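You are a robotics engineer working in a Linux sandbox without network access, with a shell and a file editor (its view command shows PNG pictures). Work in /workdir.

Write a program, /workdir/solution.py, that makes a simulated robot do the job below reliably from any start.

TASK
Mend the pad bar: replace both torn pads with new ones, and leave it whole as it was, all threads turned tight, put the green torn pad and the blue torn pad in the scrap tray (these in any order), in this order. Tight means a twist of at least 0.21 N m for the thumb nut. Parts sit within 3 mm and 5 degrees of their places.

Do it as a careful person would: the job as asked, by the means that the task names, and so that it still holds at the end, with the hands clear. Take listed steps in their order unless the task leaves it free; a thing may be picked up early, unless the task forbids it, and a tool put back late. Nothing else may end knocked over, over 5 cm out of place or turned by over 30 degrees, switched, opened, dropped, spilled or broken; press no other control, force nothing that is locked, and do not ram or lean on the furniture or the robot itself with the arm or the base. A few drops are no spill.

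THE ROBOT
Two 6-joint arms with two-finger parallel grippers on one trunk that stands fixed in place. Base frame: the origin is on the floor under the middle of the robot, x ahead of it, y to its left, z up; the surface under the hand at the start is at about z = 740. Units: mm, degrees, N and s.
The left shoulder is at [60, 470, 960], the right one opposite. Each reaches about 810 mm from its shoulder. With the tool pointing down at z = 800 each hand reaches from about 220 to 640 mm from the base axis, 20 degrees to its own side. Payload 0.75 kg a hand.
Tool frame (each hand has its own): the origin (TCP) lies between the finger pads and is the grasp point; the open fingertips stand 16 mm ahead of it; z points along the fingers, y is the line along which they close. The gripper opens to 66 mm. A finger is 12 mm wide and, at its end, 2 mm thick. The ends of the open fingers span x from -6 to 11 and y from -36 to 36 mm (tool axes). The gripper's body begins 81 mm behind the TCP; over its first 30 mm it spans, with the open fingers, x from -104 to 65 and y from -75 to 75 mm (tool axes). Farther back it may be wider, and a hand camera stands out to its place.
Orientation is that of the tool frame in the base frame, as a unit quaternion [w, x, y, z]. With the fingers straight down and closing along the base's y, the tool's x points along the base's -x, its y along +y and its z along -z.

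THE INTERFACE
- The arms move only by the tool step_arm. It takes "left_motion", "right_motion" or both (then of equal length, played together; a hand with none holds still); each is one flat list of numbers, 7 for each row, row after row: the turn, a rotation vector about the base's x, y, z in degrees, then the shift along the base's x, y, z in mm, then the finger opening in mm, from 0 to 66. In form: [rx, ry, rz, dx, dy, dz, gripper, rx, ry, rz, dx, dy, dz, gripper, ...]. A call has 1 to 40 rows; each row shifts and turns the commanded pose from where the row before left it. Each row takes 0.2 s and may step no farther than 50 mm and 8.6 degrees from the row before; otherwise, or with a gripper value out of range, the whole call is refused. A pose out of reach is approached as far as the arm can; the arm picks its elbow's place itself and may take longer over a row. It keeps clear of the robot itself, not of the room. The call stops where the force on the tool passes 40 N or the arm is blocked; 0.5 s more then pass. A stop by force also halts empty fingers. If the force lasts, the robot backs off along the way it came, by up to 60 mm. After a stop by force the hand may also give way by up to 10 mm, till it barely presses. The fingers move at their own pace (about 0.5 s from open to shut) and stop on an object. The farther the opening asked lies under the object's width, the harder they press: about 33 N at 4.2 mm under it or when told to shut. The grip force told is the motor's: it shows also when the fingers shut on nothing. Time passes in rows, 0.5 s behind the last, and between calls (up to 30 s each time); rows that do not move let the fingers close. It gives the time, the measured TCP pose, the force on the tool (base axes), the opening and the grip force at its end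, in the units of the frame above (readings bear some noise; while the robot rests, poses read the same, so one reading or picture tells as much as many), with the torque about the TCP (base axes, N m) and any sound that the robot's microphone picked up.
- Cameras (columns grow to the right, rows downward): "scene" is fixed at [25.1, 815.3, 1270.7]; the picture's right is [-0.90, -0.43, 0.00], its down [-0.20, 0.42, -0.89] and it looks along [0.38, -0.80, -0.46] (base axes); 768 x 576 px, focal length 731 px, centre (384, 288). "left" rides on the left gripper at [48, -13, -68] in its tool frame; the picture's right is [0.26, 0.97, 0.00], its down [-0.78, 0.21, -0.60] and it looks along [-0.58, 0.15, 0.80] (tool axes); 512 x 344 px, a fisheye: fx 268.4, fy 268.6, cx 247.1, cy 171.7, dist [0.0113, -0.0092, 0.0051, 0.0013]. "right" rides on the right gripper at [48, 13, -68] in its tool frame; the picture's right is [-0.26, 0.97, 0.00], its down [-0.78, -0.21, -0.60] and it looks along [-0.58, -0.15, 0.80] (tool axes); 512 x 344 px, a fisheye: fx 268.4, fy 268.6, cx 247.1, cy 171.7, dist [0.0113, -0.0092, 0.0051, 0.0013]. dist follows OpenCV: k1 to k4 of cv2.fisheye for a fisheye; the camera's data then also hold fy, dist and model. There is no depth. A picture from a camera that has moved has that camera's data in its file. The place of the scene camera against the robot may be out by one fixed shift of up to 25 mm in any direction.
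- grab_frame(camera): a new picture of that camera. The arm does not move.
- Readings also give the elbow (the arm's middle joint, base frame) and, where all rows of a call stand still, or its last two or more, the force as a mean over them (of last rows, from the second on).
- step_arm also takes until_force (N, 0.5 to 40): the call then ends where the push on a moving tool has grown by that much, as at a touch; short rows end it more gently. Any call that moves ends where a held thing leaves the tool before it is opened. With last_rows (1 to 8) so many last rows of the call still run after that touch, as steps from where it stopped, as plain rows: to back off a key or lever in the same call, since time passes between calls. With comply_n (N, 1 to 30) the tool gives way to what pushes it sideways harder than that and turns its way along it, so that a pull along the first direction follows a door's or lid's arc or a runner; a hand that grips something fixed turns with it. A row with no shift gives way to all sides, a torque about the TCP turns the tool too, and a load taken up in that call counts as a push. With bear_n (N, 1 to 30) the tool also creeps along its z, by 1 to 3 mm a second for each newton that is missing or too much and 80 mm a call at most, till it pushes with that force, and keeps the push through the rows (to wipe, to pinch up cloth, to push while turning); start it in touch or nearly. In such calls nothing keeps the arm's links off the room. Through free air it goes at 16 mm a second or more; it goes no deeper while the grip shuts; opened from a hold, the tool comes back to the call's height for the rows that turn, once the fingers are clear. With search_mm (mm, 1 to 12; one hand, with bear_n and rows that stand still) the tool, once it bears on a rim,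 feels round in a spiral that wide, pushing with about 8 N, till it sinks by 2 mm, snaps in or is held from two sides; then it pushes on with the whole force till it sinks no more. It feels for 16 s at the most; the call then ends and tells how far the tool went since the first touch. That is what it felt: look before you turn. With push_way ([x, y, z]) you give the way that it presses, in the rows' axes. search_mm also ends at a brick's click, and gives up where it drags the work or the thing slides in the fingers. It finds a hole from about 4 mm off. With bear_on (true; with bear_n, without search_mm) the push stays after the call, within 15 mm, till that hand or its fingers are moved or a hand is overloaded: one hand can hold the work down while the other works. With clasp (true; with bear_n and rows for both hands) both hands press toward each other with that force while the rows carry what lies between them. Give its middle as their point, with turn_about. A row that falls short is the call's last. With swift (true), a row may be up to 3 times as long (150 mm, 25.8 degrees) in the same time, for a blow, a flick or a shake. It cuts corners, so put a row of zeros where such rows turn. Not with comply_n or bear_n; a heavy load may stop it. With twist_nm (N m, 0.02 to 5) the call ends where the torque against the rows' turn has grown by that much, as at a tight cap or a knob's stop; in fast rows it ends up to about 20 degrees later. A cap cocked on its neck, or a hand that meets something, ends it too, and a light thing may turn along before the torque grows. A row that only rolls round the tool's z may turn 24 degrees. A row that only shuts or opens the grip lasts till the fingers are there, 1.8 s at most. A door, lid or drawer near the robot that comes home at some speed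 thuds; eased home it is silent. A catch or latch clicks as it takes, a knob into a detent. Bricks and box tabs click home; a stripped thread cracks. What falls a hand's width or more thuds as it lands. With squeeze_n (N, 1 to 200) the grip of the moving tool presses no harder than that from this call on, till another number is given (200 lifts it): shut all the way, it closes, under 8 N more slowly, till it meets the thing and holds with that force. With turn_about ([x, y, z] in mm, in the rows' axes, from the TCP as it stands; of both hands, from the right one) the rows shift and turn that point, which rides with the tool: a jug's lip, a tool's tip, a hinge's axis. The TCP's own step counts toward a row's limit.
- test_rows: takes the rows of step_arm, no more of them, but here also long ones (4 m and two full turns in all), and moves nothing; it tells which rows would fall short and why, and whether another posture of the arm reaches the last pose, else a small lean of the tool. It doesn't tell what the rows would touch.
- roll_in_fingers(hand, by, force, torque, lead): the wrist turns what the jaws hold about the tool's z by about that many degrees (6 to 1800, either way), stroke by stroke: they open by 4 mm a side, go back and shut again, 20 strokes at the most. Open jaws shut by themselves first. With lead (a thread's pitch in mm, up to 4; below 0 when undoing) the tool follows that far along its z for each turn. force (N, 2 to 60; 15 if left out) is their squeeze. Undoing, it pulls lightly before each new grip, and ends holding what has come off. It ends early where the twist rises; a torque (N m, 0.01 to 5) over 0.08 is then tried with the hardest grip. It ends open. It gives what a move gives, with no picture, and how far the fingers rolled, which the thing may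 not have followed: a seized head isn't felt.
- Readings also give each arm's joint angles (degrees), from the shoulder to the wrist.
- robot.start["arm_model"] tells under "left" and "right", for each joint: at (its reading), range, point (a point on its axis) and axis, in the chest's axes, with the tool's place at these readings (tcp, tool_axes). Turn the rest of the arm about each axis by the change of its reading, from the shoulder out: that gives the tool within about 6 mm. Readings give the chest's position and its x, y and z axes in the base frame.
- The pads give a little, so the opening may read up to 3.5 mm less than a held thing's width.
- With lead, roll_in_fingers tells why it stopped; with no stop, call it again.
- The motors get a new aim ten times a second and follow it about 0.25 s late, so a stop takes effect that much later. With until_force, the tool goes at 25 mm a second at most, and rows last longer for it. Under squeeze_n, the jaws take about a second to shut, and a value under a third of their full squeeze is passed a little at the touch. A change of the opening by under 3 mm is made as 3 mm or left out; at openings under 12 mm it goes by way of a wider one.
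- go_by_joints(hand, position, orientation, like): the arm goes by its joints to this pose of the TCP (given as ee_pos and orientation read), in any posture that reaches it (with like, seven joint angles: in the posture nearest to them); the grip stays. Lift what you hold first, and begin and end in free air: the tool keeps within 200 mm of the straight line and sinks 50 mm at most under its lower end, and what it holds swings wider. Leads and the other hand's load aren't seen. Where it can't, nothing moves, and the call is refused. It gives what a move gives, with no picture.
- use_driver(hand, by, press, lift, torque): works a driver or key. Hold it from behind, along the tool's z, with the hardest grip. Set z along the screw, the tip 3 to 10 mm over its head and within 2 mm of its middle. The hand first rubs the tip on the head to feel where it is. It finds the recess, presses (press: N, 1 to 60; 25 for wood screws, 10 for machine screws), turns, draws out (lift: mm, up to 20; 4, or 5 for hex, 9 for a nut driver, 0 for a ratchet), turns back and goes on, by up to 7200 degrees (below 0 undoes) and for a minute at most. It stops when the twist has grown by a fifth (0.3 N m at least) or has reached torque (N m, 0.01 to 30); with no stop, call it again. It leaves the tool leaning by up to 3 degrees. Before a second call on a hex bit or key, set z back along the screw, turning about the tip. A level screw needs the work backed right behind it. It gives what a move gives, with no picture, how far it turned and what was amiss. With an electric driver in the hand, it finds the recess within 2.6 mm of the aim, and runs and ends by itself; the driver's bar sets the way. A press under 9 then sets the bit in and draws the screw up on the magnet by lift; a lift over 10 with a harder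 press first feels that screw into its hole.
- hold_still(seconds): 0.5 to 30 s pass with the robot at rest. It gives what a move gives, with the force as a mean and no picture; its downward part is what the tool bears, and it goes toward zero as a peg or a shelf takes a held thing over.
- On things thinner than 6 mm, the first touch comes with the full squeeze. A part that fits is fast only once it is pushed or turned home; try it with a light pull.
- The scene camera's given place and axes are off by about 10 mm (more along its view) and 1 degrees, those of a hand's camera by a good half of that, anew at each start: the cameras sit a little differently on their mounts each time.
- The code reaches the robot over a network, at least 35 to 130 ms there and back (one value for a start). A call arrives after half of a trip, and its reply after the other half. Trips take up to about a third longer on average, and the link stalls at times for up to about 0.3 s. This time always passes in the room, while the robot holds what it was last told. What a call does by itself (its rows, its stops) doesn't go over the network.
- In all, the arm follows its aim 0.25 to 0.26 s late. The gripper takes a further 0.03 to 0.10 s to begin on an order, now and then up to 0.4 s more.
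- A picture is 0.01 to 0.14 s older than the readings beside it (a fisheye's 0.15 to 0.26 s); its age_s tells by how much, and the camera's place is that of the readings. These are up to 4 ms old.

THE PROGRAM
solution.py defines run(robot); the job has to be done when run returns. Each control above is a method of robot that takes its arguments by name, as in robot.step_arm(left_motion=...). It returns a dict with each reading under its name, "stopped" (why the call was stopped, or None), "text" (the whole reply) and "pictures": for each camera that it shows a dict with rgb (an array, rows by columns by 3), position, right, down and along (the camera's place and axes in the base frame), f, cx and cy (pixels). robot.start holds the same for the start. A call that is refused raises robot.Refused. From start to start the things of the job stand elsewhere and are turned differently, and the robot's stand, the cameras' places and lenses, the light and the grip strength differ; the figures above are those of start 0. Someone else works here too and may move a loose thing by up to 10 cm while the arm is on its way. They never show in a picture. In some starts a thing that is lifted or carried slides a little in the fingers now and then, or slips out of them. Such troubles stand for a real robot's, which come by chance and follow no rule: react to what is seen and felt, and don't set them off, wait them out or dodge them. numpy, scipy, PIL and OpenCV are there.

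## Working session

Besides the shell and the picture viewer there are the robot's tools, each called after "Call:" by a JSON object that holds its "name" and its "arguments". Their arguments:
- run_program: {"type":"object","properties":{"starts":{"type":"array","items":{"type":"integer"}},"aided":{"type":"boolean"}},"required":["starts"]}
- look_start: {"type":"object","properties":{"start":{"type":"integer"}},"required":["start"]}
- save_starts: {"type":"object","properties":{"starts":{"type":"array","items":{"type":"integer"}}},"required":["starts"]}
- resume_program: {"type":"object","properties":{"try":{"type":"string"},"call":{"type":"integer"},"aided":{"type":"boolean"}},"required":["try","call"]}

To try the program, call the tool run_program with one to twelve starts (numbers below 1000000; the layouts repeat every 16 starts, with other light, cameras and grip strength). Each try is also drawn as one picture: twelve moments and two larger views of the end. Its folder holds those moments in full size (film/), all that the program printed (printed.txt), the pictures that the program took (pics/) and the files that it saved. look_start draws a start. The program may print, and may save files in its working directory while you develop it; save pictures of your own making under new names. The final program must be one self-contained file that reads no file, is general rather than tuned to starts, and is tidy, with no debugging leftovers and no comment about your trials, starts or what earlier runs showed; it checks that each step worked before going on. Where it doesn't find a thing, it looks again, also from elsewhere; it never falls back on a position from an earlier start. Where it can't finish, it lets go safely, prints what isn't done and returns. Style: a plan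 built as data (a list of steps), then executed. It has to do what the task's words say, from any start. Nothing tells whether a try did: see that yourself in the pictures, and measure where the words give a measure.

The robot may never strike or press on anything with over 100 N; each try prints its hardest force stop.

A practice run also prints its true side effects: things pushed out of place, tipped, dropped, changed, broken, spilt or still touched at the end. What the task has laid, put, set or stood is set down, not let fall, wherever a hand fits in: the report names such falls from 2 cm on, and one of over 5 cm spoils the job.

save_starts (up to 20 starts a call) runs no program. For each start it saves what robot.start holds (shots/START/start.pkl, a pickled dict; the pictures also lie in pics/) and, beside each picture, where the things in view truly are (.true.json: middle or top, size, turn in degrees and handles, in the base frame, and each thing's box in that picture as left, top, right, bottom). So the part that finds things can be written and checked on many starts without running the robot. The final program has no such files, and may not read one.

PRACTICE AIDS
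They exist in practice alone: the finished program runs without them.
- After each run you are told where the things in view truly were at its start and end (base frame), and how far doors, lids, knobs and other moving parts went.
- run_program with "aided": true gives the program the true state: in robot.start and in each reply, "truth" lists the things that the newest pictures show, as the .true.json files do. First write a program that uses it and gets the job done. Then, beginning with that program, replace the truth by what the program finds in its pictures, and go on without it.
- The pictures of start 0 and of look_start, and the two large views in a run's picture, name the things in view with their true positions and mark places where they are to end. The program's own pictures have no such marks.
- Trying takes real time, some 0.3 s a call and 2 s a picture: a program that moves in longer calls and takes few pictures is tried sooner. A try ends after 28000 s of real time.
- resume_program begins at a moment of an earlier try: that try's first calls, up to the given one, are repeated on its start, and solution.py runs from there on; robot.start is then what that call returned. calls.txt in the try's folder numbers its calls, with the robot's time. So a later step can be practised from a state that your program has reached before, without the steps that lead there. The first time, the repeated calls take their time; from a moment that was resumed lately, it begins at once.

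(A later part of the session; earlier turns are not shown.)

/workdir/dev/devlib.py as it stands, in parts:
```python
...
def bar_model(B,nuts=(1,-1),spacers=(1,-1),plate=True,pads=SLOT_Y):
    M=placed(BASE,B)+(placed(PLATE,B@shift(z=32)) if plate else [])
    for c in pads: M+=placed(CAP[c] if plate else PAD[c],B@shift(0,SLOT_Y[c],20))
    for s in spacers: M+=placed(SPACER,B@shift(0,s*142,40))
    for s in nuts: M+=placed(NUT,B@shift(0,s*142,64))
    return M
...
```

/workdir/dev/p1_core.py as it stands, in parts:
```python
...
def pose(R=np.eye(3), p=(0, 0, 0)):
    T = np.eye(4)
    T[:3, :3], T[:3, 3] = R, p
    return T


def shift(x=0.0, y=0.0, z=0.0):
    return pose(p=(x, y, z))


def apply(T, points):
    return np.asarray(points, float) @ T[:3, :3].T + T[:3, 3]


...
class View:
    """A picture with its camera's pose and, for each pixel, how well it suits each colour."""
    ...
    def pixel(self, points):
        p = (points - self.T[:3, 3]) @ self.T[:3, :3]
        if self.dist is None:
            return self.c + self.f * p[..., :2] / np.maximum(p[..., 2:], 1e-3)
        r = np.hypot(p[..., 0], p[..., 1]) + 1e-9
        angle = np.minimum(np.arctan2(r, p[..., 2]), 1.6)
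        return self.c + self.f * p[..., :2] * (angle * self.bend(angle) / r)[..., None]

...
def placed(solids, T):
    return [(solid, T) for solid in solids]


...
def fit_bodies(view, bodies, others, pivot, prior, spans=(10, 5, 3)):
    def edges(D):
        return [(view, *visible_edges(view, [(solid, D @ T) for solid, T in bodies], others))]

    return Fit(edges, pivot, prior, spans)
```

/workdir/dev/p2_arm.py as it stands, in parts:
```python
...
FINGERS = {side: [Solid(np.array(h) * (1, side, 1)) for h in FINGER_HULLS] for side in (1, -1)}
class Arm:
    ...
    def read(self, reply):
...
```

View /tmp/m1.png

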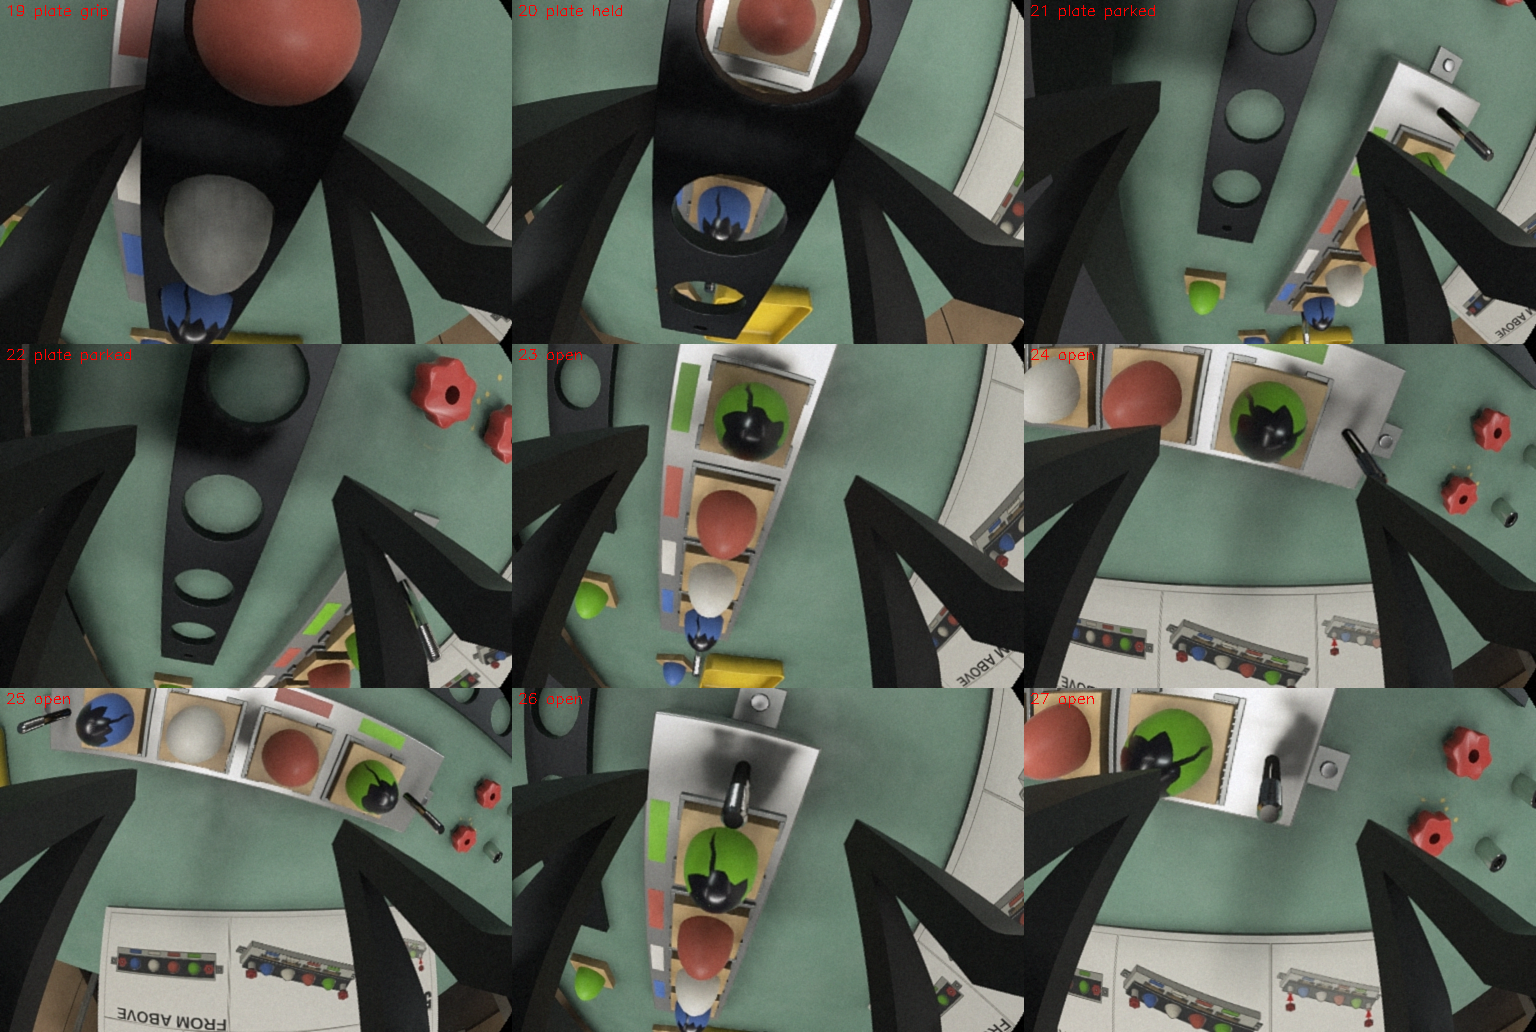

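View /tmp/m.png

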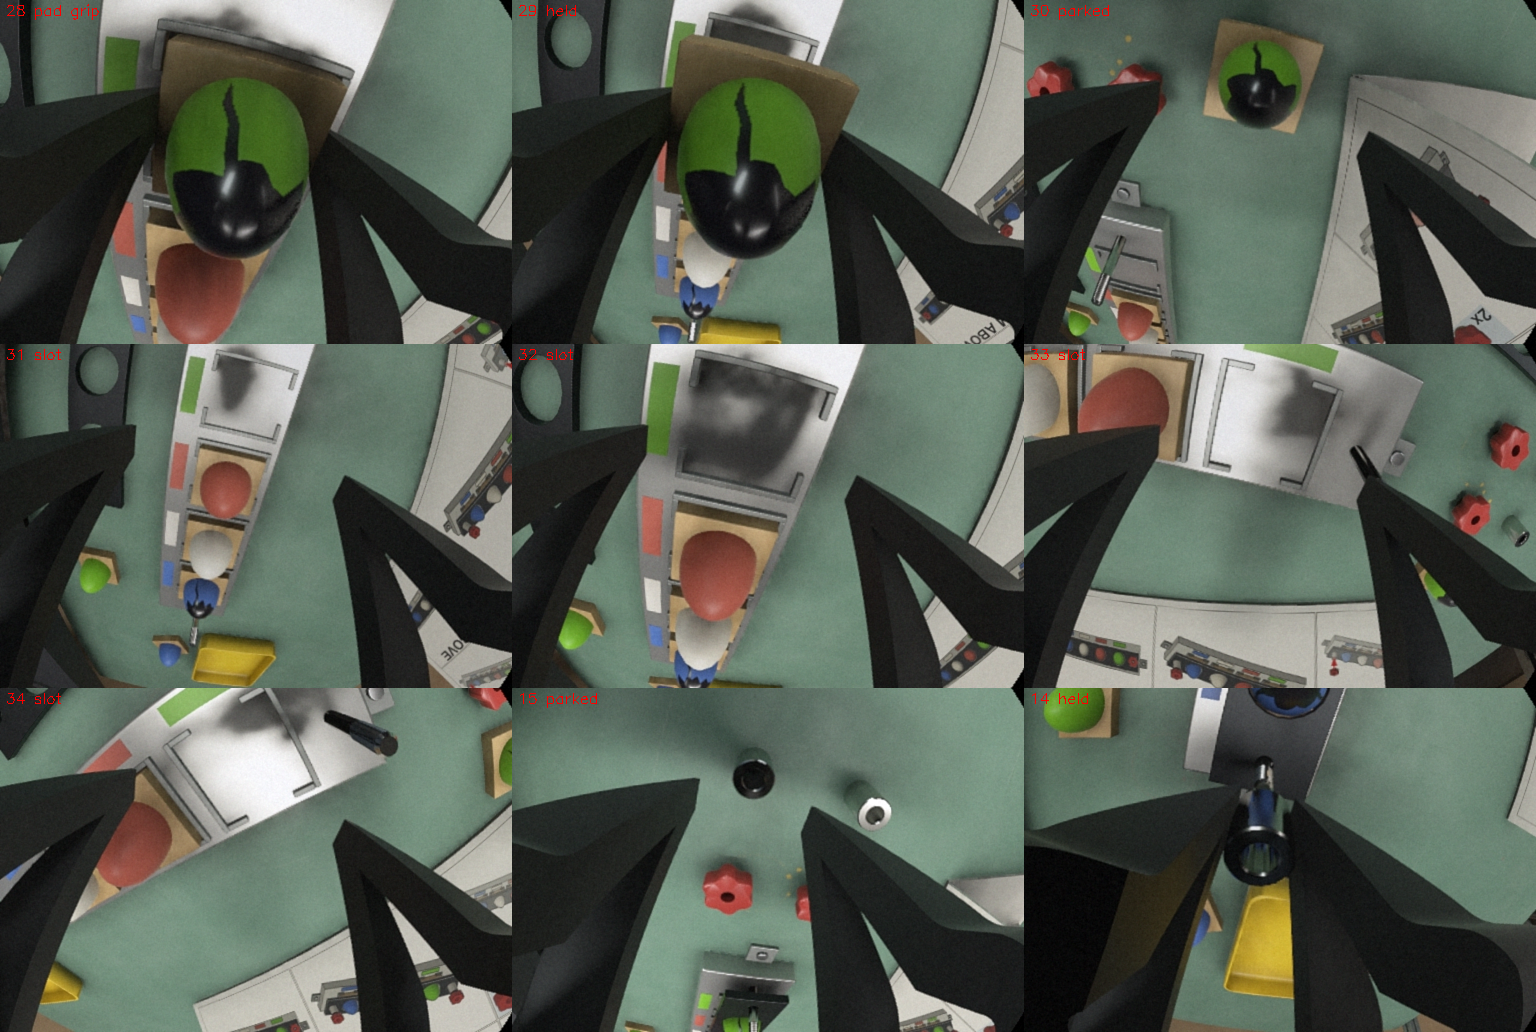

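```bash
cd /workdir; cat > dev/off.py <<'EOF'
import os,sys
for f in ('p1_core','p2_arm','p3_model','devlib'): exec(open(f'/workdir/dev/{f}.py').read())
def ortho(view,F,xs,ys,z,k=8,grid=5):
    x=np.arange(xs[1],xs[0],-1/k); y=np.arange(ys[1],ys[0],-1/k)
    P=np.dstack([*np.meshgrid(x,y,indexing='ij'),np.full((len(x),len(y)),z)])
    u=view.pixel(apply(F,P)).astype(np.float32)
    im=cv2.remap(np.ascontiguousarray(view.rgb[...,::-1]),u,None,cv2.INTER_CUBIC)
    im=(255*(im/255.)**.6).astype(np.uint8)
    for gx in range(int(np.ceil(xs[0]/grid))*grid,int(xs[1])+1,grid):
        for gy in range(int(np.ceil(ys[0]/grid))*grid,int(ys[1])+1,grid):
            cv2.circle(im,(int((ys[1]-gy)*k),int((xs[1]-gx)*k)),2 if gx==0 or gy==0 else 1,(0,0,255),-1)
    return im
def fingers(T,w): return [b for s in (1,-1) for b in placed(FINGERS[s],T@shift(y=s*w/2))]
EOF
cat > dev/m1.py <<'EOF'
exec(open('/workdir/dev/off.py').read())
log=pickle.load(open('runs/012_start12/log.pkl','rb')); B=shift(385,200,740)
ims=[]
for i in (32,33,34):
    tag,p,C,T,w,_=log[i]; v=View(p,C)
    M=bar_model(B,nuts=(),spacers=(),plate=False,pads=('red','white','blue'))
    f=fit_bodies(v,M,fingers(T,w),T[:3,3],[2,2,2,.5,.5,.5]); print(f.x,f.share); v.T=inv(f.D)@v.T
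    ims.append(np.vstack([ortho(v,B@shift(y=96),(-35,35),(-35,35),z,7) for z in (20,25)]))
cv2.imwrite('/tmp/m.png',np.hstack(ims))
EOF
python3 dev/m1.py
```

```text
[ 0.47  0.25  1.32  0.06 -0.01  0.1 ] 0.7047353760445683
[ 0.22 -0.99  1.63  0.23  0.16  0.1 ] 0.7152777777777778
[-0.5  -0.43  0.67  0.11 -0.63 -0.23] 0.7469879518072289
```

View /tmp/m.png

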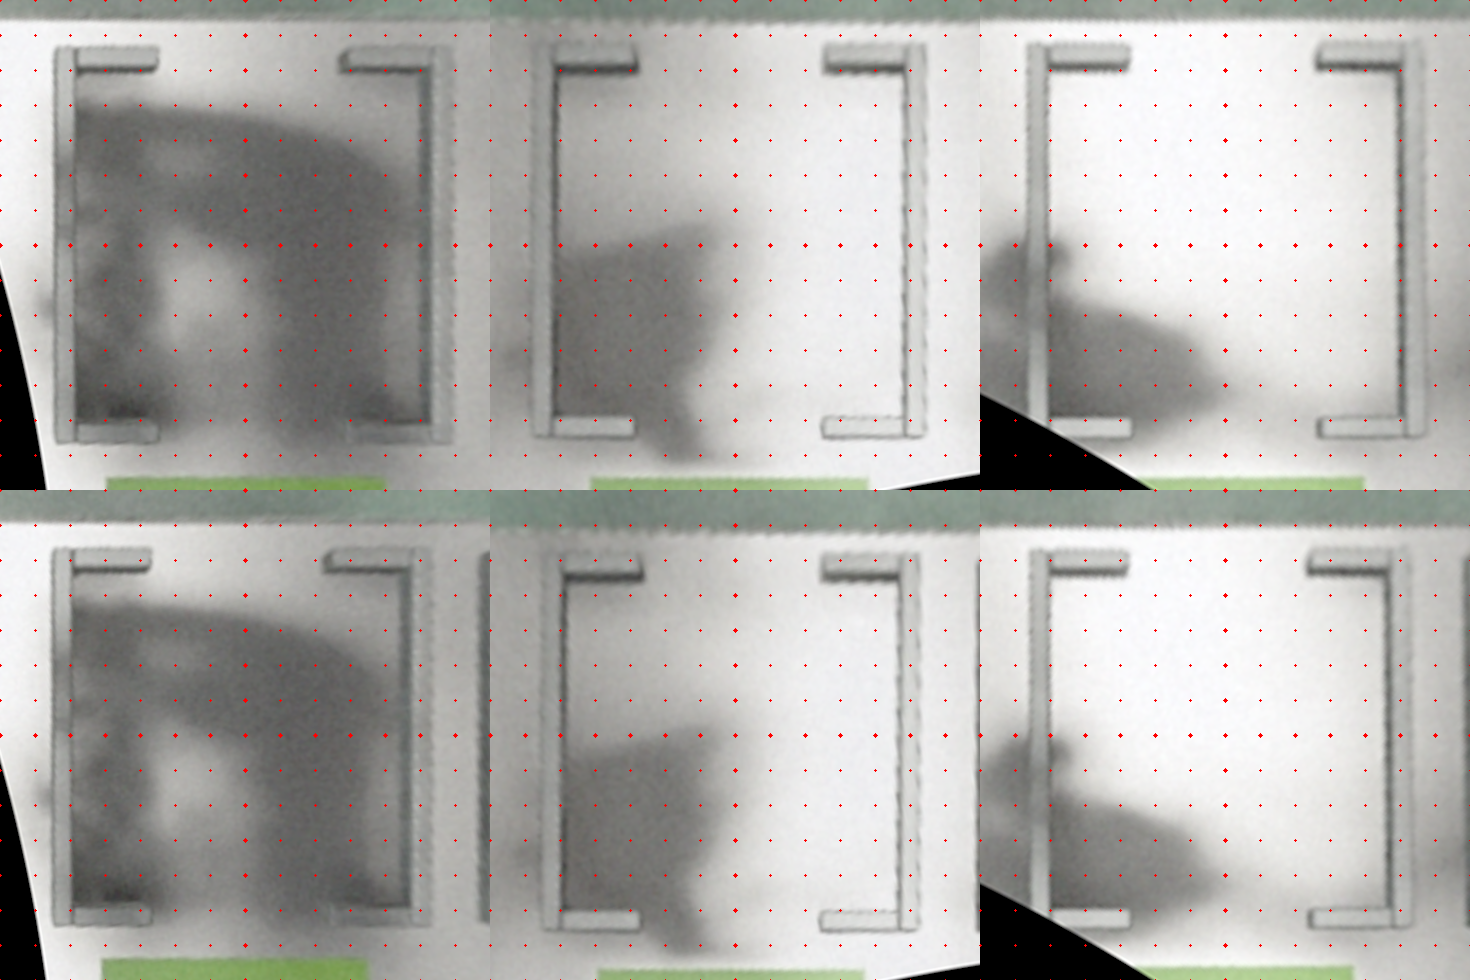

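```bash
cd /workdir; cat > dev/m2.py <<'EOF'
exec(open('/workdir/dev/off.py').read())
log=pickle.load(open('runs/012_start12/log.pkl','rb')); B=shift(385,200,740)
for t in log[21][5]+log[34][5]: print(t)
def loc(i,**k):
    tag,p,C,T,w,_=log[i]; v=View(p,C)
    f=fit_bodies(v,bar_model(B,**k),fingers(T,w),T[:3,3],[2,2,2,.5,.5,.5]); print(f.x,f.share); v.T=inv(f.D)@v.T; return v
ims=[]
for i in (7,8,16,17):
    s=1 if i<10 else -1
    v=loc(i,nuts=(-1,) if i<10 else (),spacers=(-1,) if i<10 else ())
    ims.append(np.vstack([ortho(v,B@shift(y=142*s),(-12,12),(-12,12),z,15,2) for z in (40,74)]))
top=np.hstack(ims)
v=View(log[5][1],log[5][2]); F=pose(np.eye(3),log[5][3][:3,3])
v2=View(log[14][1],log[14][2]); F2=pose(np.eye(3),log[14][3][:3,3])
v3=View(log[20][1],log[20][2]); F3=pose(np.eye(3),log[20][3][:3,3]+(0,32,0))
v4=View(log[22][1],log[22][2]); F4=shift(266,327+32,740)
bot=np.hstack([ortho(v,F,(-12,12),(-12,12),3,15,2),ortho(v2,F2,(-12,12),(-12,12),3,15,2),ortho(v3,F3,(-30,30),(-30,30),-7,6),ortho(v4,F4,(-30,30),(-30,30),8,6)])
cv2.imwrite('/tmp/m.png',np.vstack([top,bot]))
EOF
python3 dev/m2.py
```

```text
{'name': 'silicone pad', 'centre': [255.0, 72.0, 763.0], 'size': [48.0, 48.0, 46.0], 'yaw': -86.0, 'tilt': 0, 'foot_top_z': [740.0, 786.0]}
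{'name': 'silicone pad', 'centre': [385.0, 232.0, 783.0], 'size': [48.0, 48.0, 46.0], 'yaw': -90.0, 'tilt': 0, 'foot_top_z': [760.0, 806.0]}
{'name': 'silicone pad', 'centre': [385.0, 168.0, 783.0], 'size': [48.0, 48.0, 46.0], 'yaw': -90.0, 'tilt': 0, 'foot_top_z': [760.0, 806.0]}
{'name': 'silicone pad', 'centre': [354.0, -103.0, 763.0], 'size': [48.0, 48.0, 46.0], 'yaw': -65.0, 'tilt': 0, 'foot_top_z': [740.0, 786.0]}
{'name': 'clamp plate', 'centre': [266.0, 327.0, 744.0], 'size': [316.0, 54.0, 8.0], 'yaw': -90.0, 'tilt': 0, 'foot_top_z': [740.0, 748.0]}
{'name': 'steel spacer', 'centre': [399.0, 522.0, 752.0], 'size': [18.0, 17.0, 24.0], 'yaw': -90.0, 'tilt': 0, 'foot_top_z': [740.0, 764.0]}
{'name': 'steel spacer', 'centre': [340.0, 522.0, 752.0], 'size': [18.0, 17.0, 24.0], 'yaw': -90.0, 'tilt': 0, 'foot_top_z': [740.0, 764.0]}
{'name': 'thumb nut', 'centre': [401.0, 452.0, 749.0], 'size': [31.0, 31.0, 19.0], 'yaw': -75.0, 'tilt': 0, 'foot_top_z': [740.0, 759.0]}
{'name': 'thumb nut', 'centre': [343.0, 449.0, 749.0], 'size': [31.0, 31.0, 19.0], 'yaw': -77.0, 'tilt': 0, 'foot_top_z': [740.0, 759.0]}
{'name': 'torn pad', 'centre': [385.0, 296.0, 783.0], 'size': [48.0, 48.0, 46.0], 'yaw': -90.0, 'tilt': 0, 'foot_top_z': [760.0, 806.0]}
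{'name': 'torn pad', 'centre': [385.0, 104.0, 783.0], 'size': [48.0, 48.0, 46.0], 'yaw': -90.0, 'tilt': 0, 'foot_top_z': [760.0, 806.0]}
{'name': 'scrap tray', 'top': [460.0, -125.0, 744.0], 'size': [164.0, 114.0], 'yaw': -90.0}
{'name': 'pad bar leaflet', 'centre': [654.0, 307.0, 873.0], 'size': [420.0, 193.0, 265.0], 'yaw': -74.0, 'tilt': 0, 'foot_top_z': [740.0, 1005.0]}
{'name': 'scrap tray', 'centre': [460.0, -125.0, 755.0], 'size': [170.0, 120.0, 30.0], 'yaw': -90.0, 'tilt': 0, 'foot_top_z': [740.0, 770.0]}
{'name': 'silicone pad', 'centre': [255.0, 72.0, 763.0], 'size': [48.0, 48.0, 46.0], 'yaw': -86.0, 'tilt': 0, 'foot_top_z': [740.0, 786.0]}
{'name': 'silicone pad', 'centre': [385.0, 232.0, 783.0], 'size': [48.0, 48.0, 46.0], 'yaw': -90.0, 'tilt': 0, 'foot_top_z': [760.0, 806.0]}
{'name': 'silicone pad', 'centre': [385.0, 168.0, 783.0], 'size': [48.0, 48.0, 46.0], 'yaw': -90.0, 'tilt': 0, 'foot_top_z': [760.0, 806.0]}
{'name': 'silicone pad', 'centre': [354.0, -103.0, 763.0], 'size': [48.0, 48.0, 46.0], 'yaw': -65.0, 'tilt': 0, 'foot_top_z': [740.0, 786.0]}
{'name': 'clamp plate', 'centre': [266.0, 327.0, 744.0], 'size': [316.0, 54.0, 8.0], 'yaw': -90.0, 'tilt': 0, 'foot_top_z': [740.0, 748.0]}
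{'name': 'steel spacer', 'centre': [399.0, 522.0, 752.0], 'size': [18.0, 17.0, 24.0], 'yaw': -90.0, 'tilt': 0, 'foot_top_z': [740.0, 764.0]}
{'name': 'steel spacer', 'centre': [340.0, 522.0, 752.0], 'size': [18.0, 17.0, 24.0], 'yaw': -90.0, 'tilt': 0, 'foot_top_z': [740.0, 764.0]}
{'name': 'thumb nut', 'centre': [401.0, 452.0, 749.0], 'size': [31.0, 31.0, 19.0], 'yaw': -75.0, 'tilt': 0, 'foot_top_z': [740.0, 759.0]}
{'name': 'thumb nut', 'centre': [343.0, 449.0, 749.0], 'size': [31.0, 31.0, 19.0], 'yaw': -77.0, 'tilt': 0, 'foot_top_z': [740.0, 759.0]}
{'name': 'torn pad', 'centre': [461.0, 471.0, 763.0], 'size': [48.0, 48.0, 46.0], 'yaw': -90.0, 'tilt': 0, 'foot_top_z': [740.0, 786.0]}
{'name': 'torn pad', 'centre': [385.0, 104.0, 783.0], 'size': [48.0, 48.0, 46.0], 'yaw': -90.0, 'tilt': 0, 'foot_top_z': [760.0, 806.0]}
{'name': 'scrap tray', 'top': [460.0, -125.0, 744.0], 'size': [164.0, 114.0], 'yaw': -90.0}
{'name': 'pad bar leaflet', 'centre': [654.0, 307.0, 873.0], 'size': [420.0, 193.0, 265.0], 'yaw': -74.0, 'tilt': 0, 'foot_top_z': [740.0, 1005.0]}
{'name': 'scrap tray', 'centre': [460.0, -125.0, 755.0], 'size': [170.0, 120.0, 30.0], 'yaw': -90.0, 'tilt': 0, 'foot_top_z': [740.0, 770.0]}
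[ 0.47 -0.   -0.03  0.1   0.02 -0.04] 0.6832298136645962
[ 0.16 -0.24  0.04  0.04  0.15 -0.1 ] 0.7865853658536586
[ 0.16 -0.56  0.16  0.09  0.27  0.17] 0.8187919463087249
[-0.63 -0.24  0.64 -0.1  -0.52 -0.  ] 0.855072463768116
```

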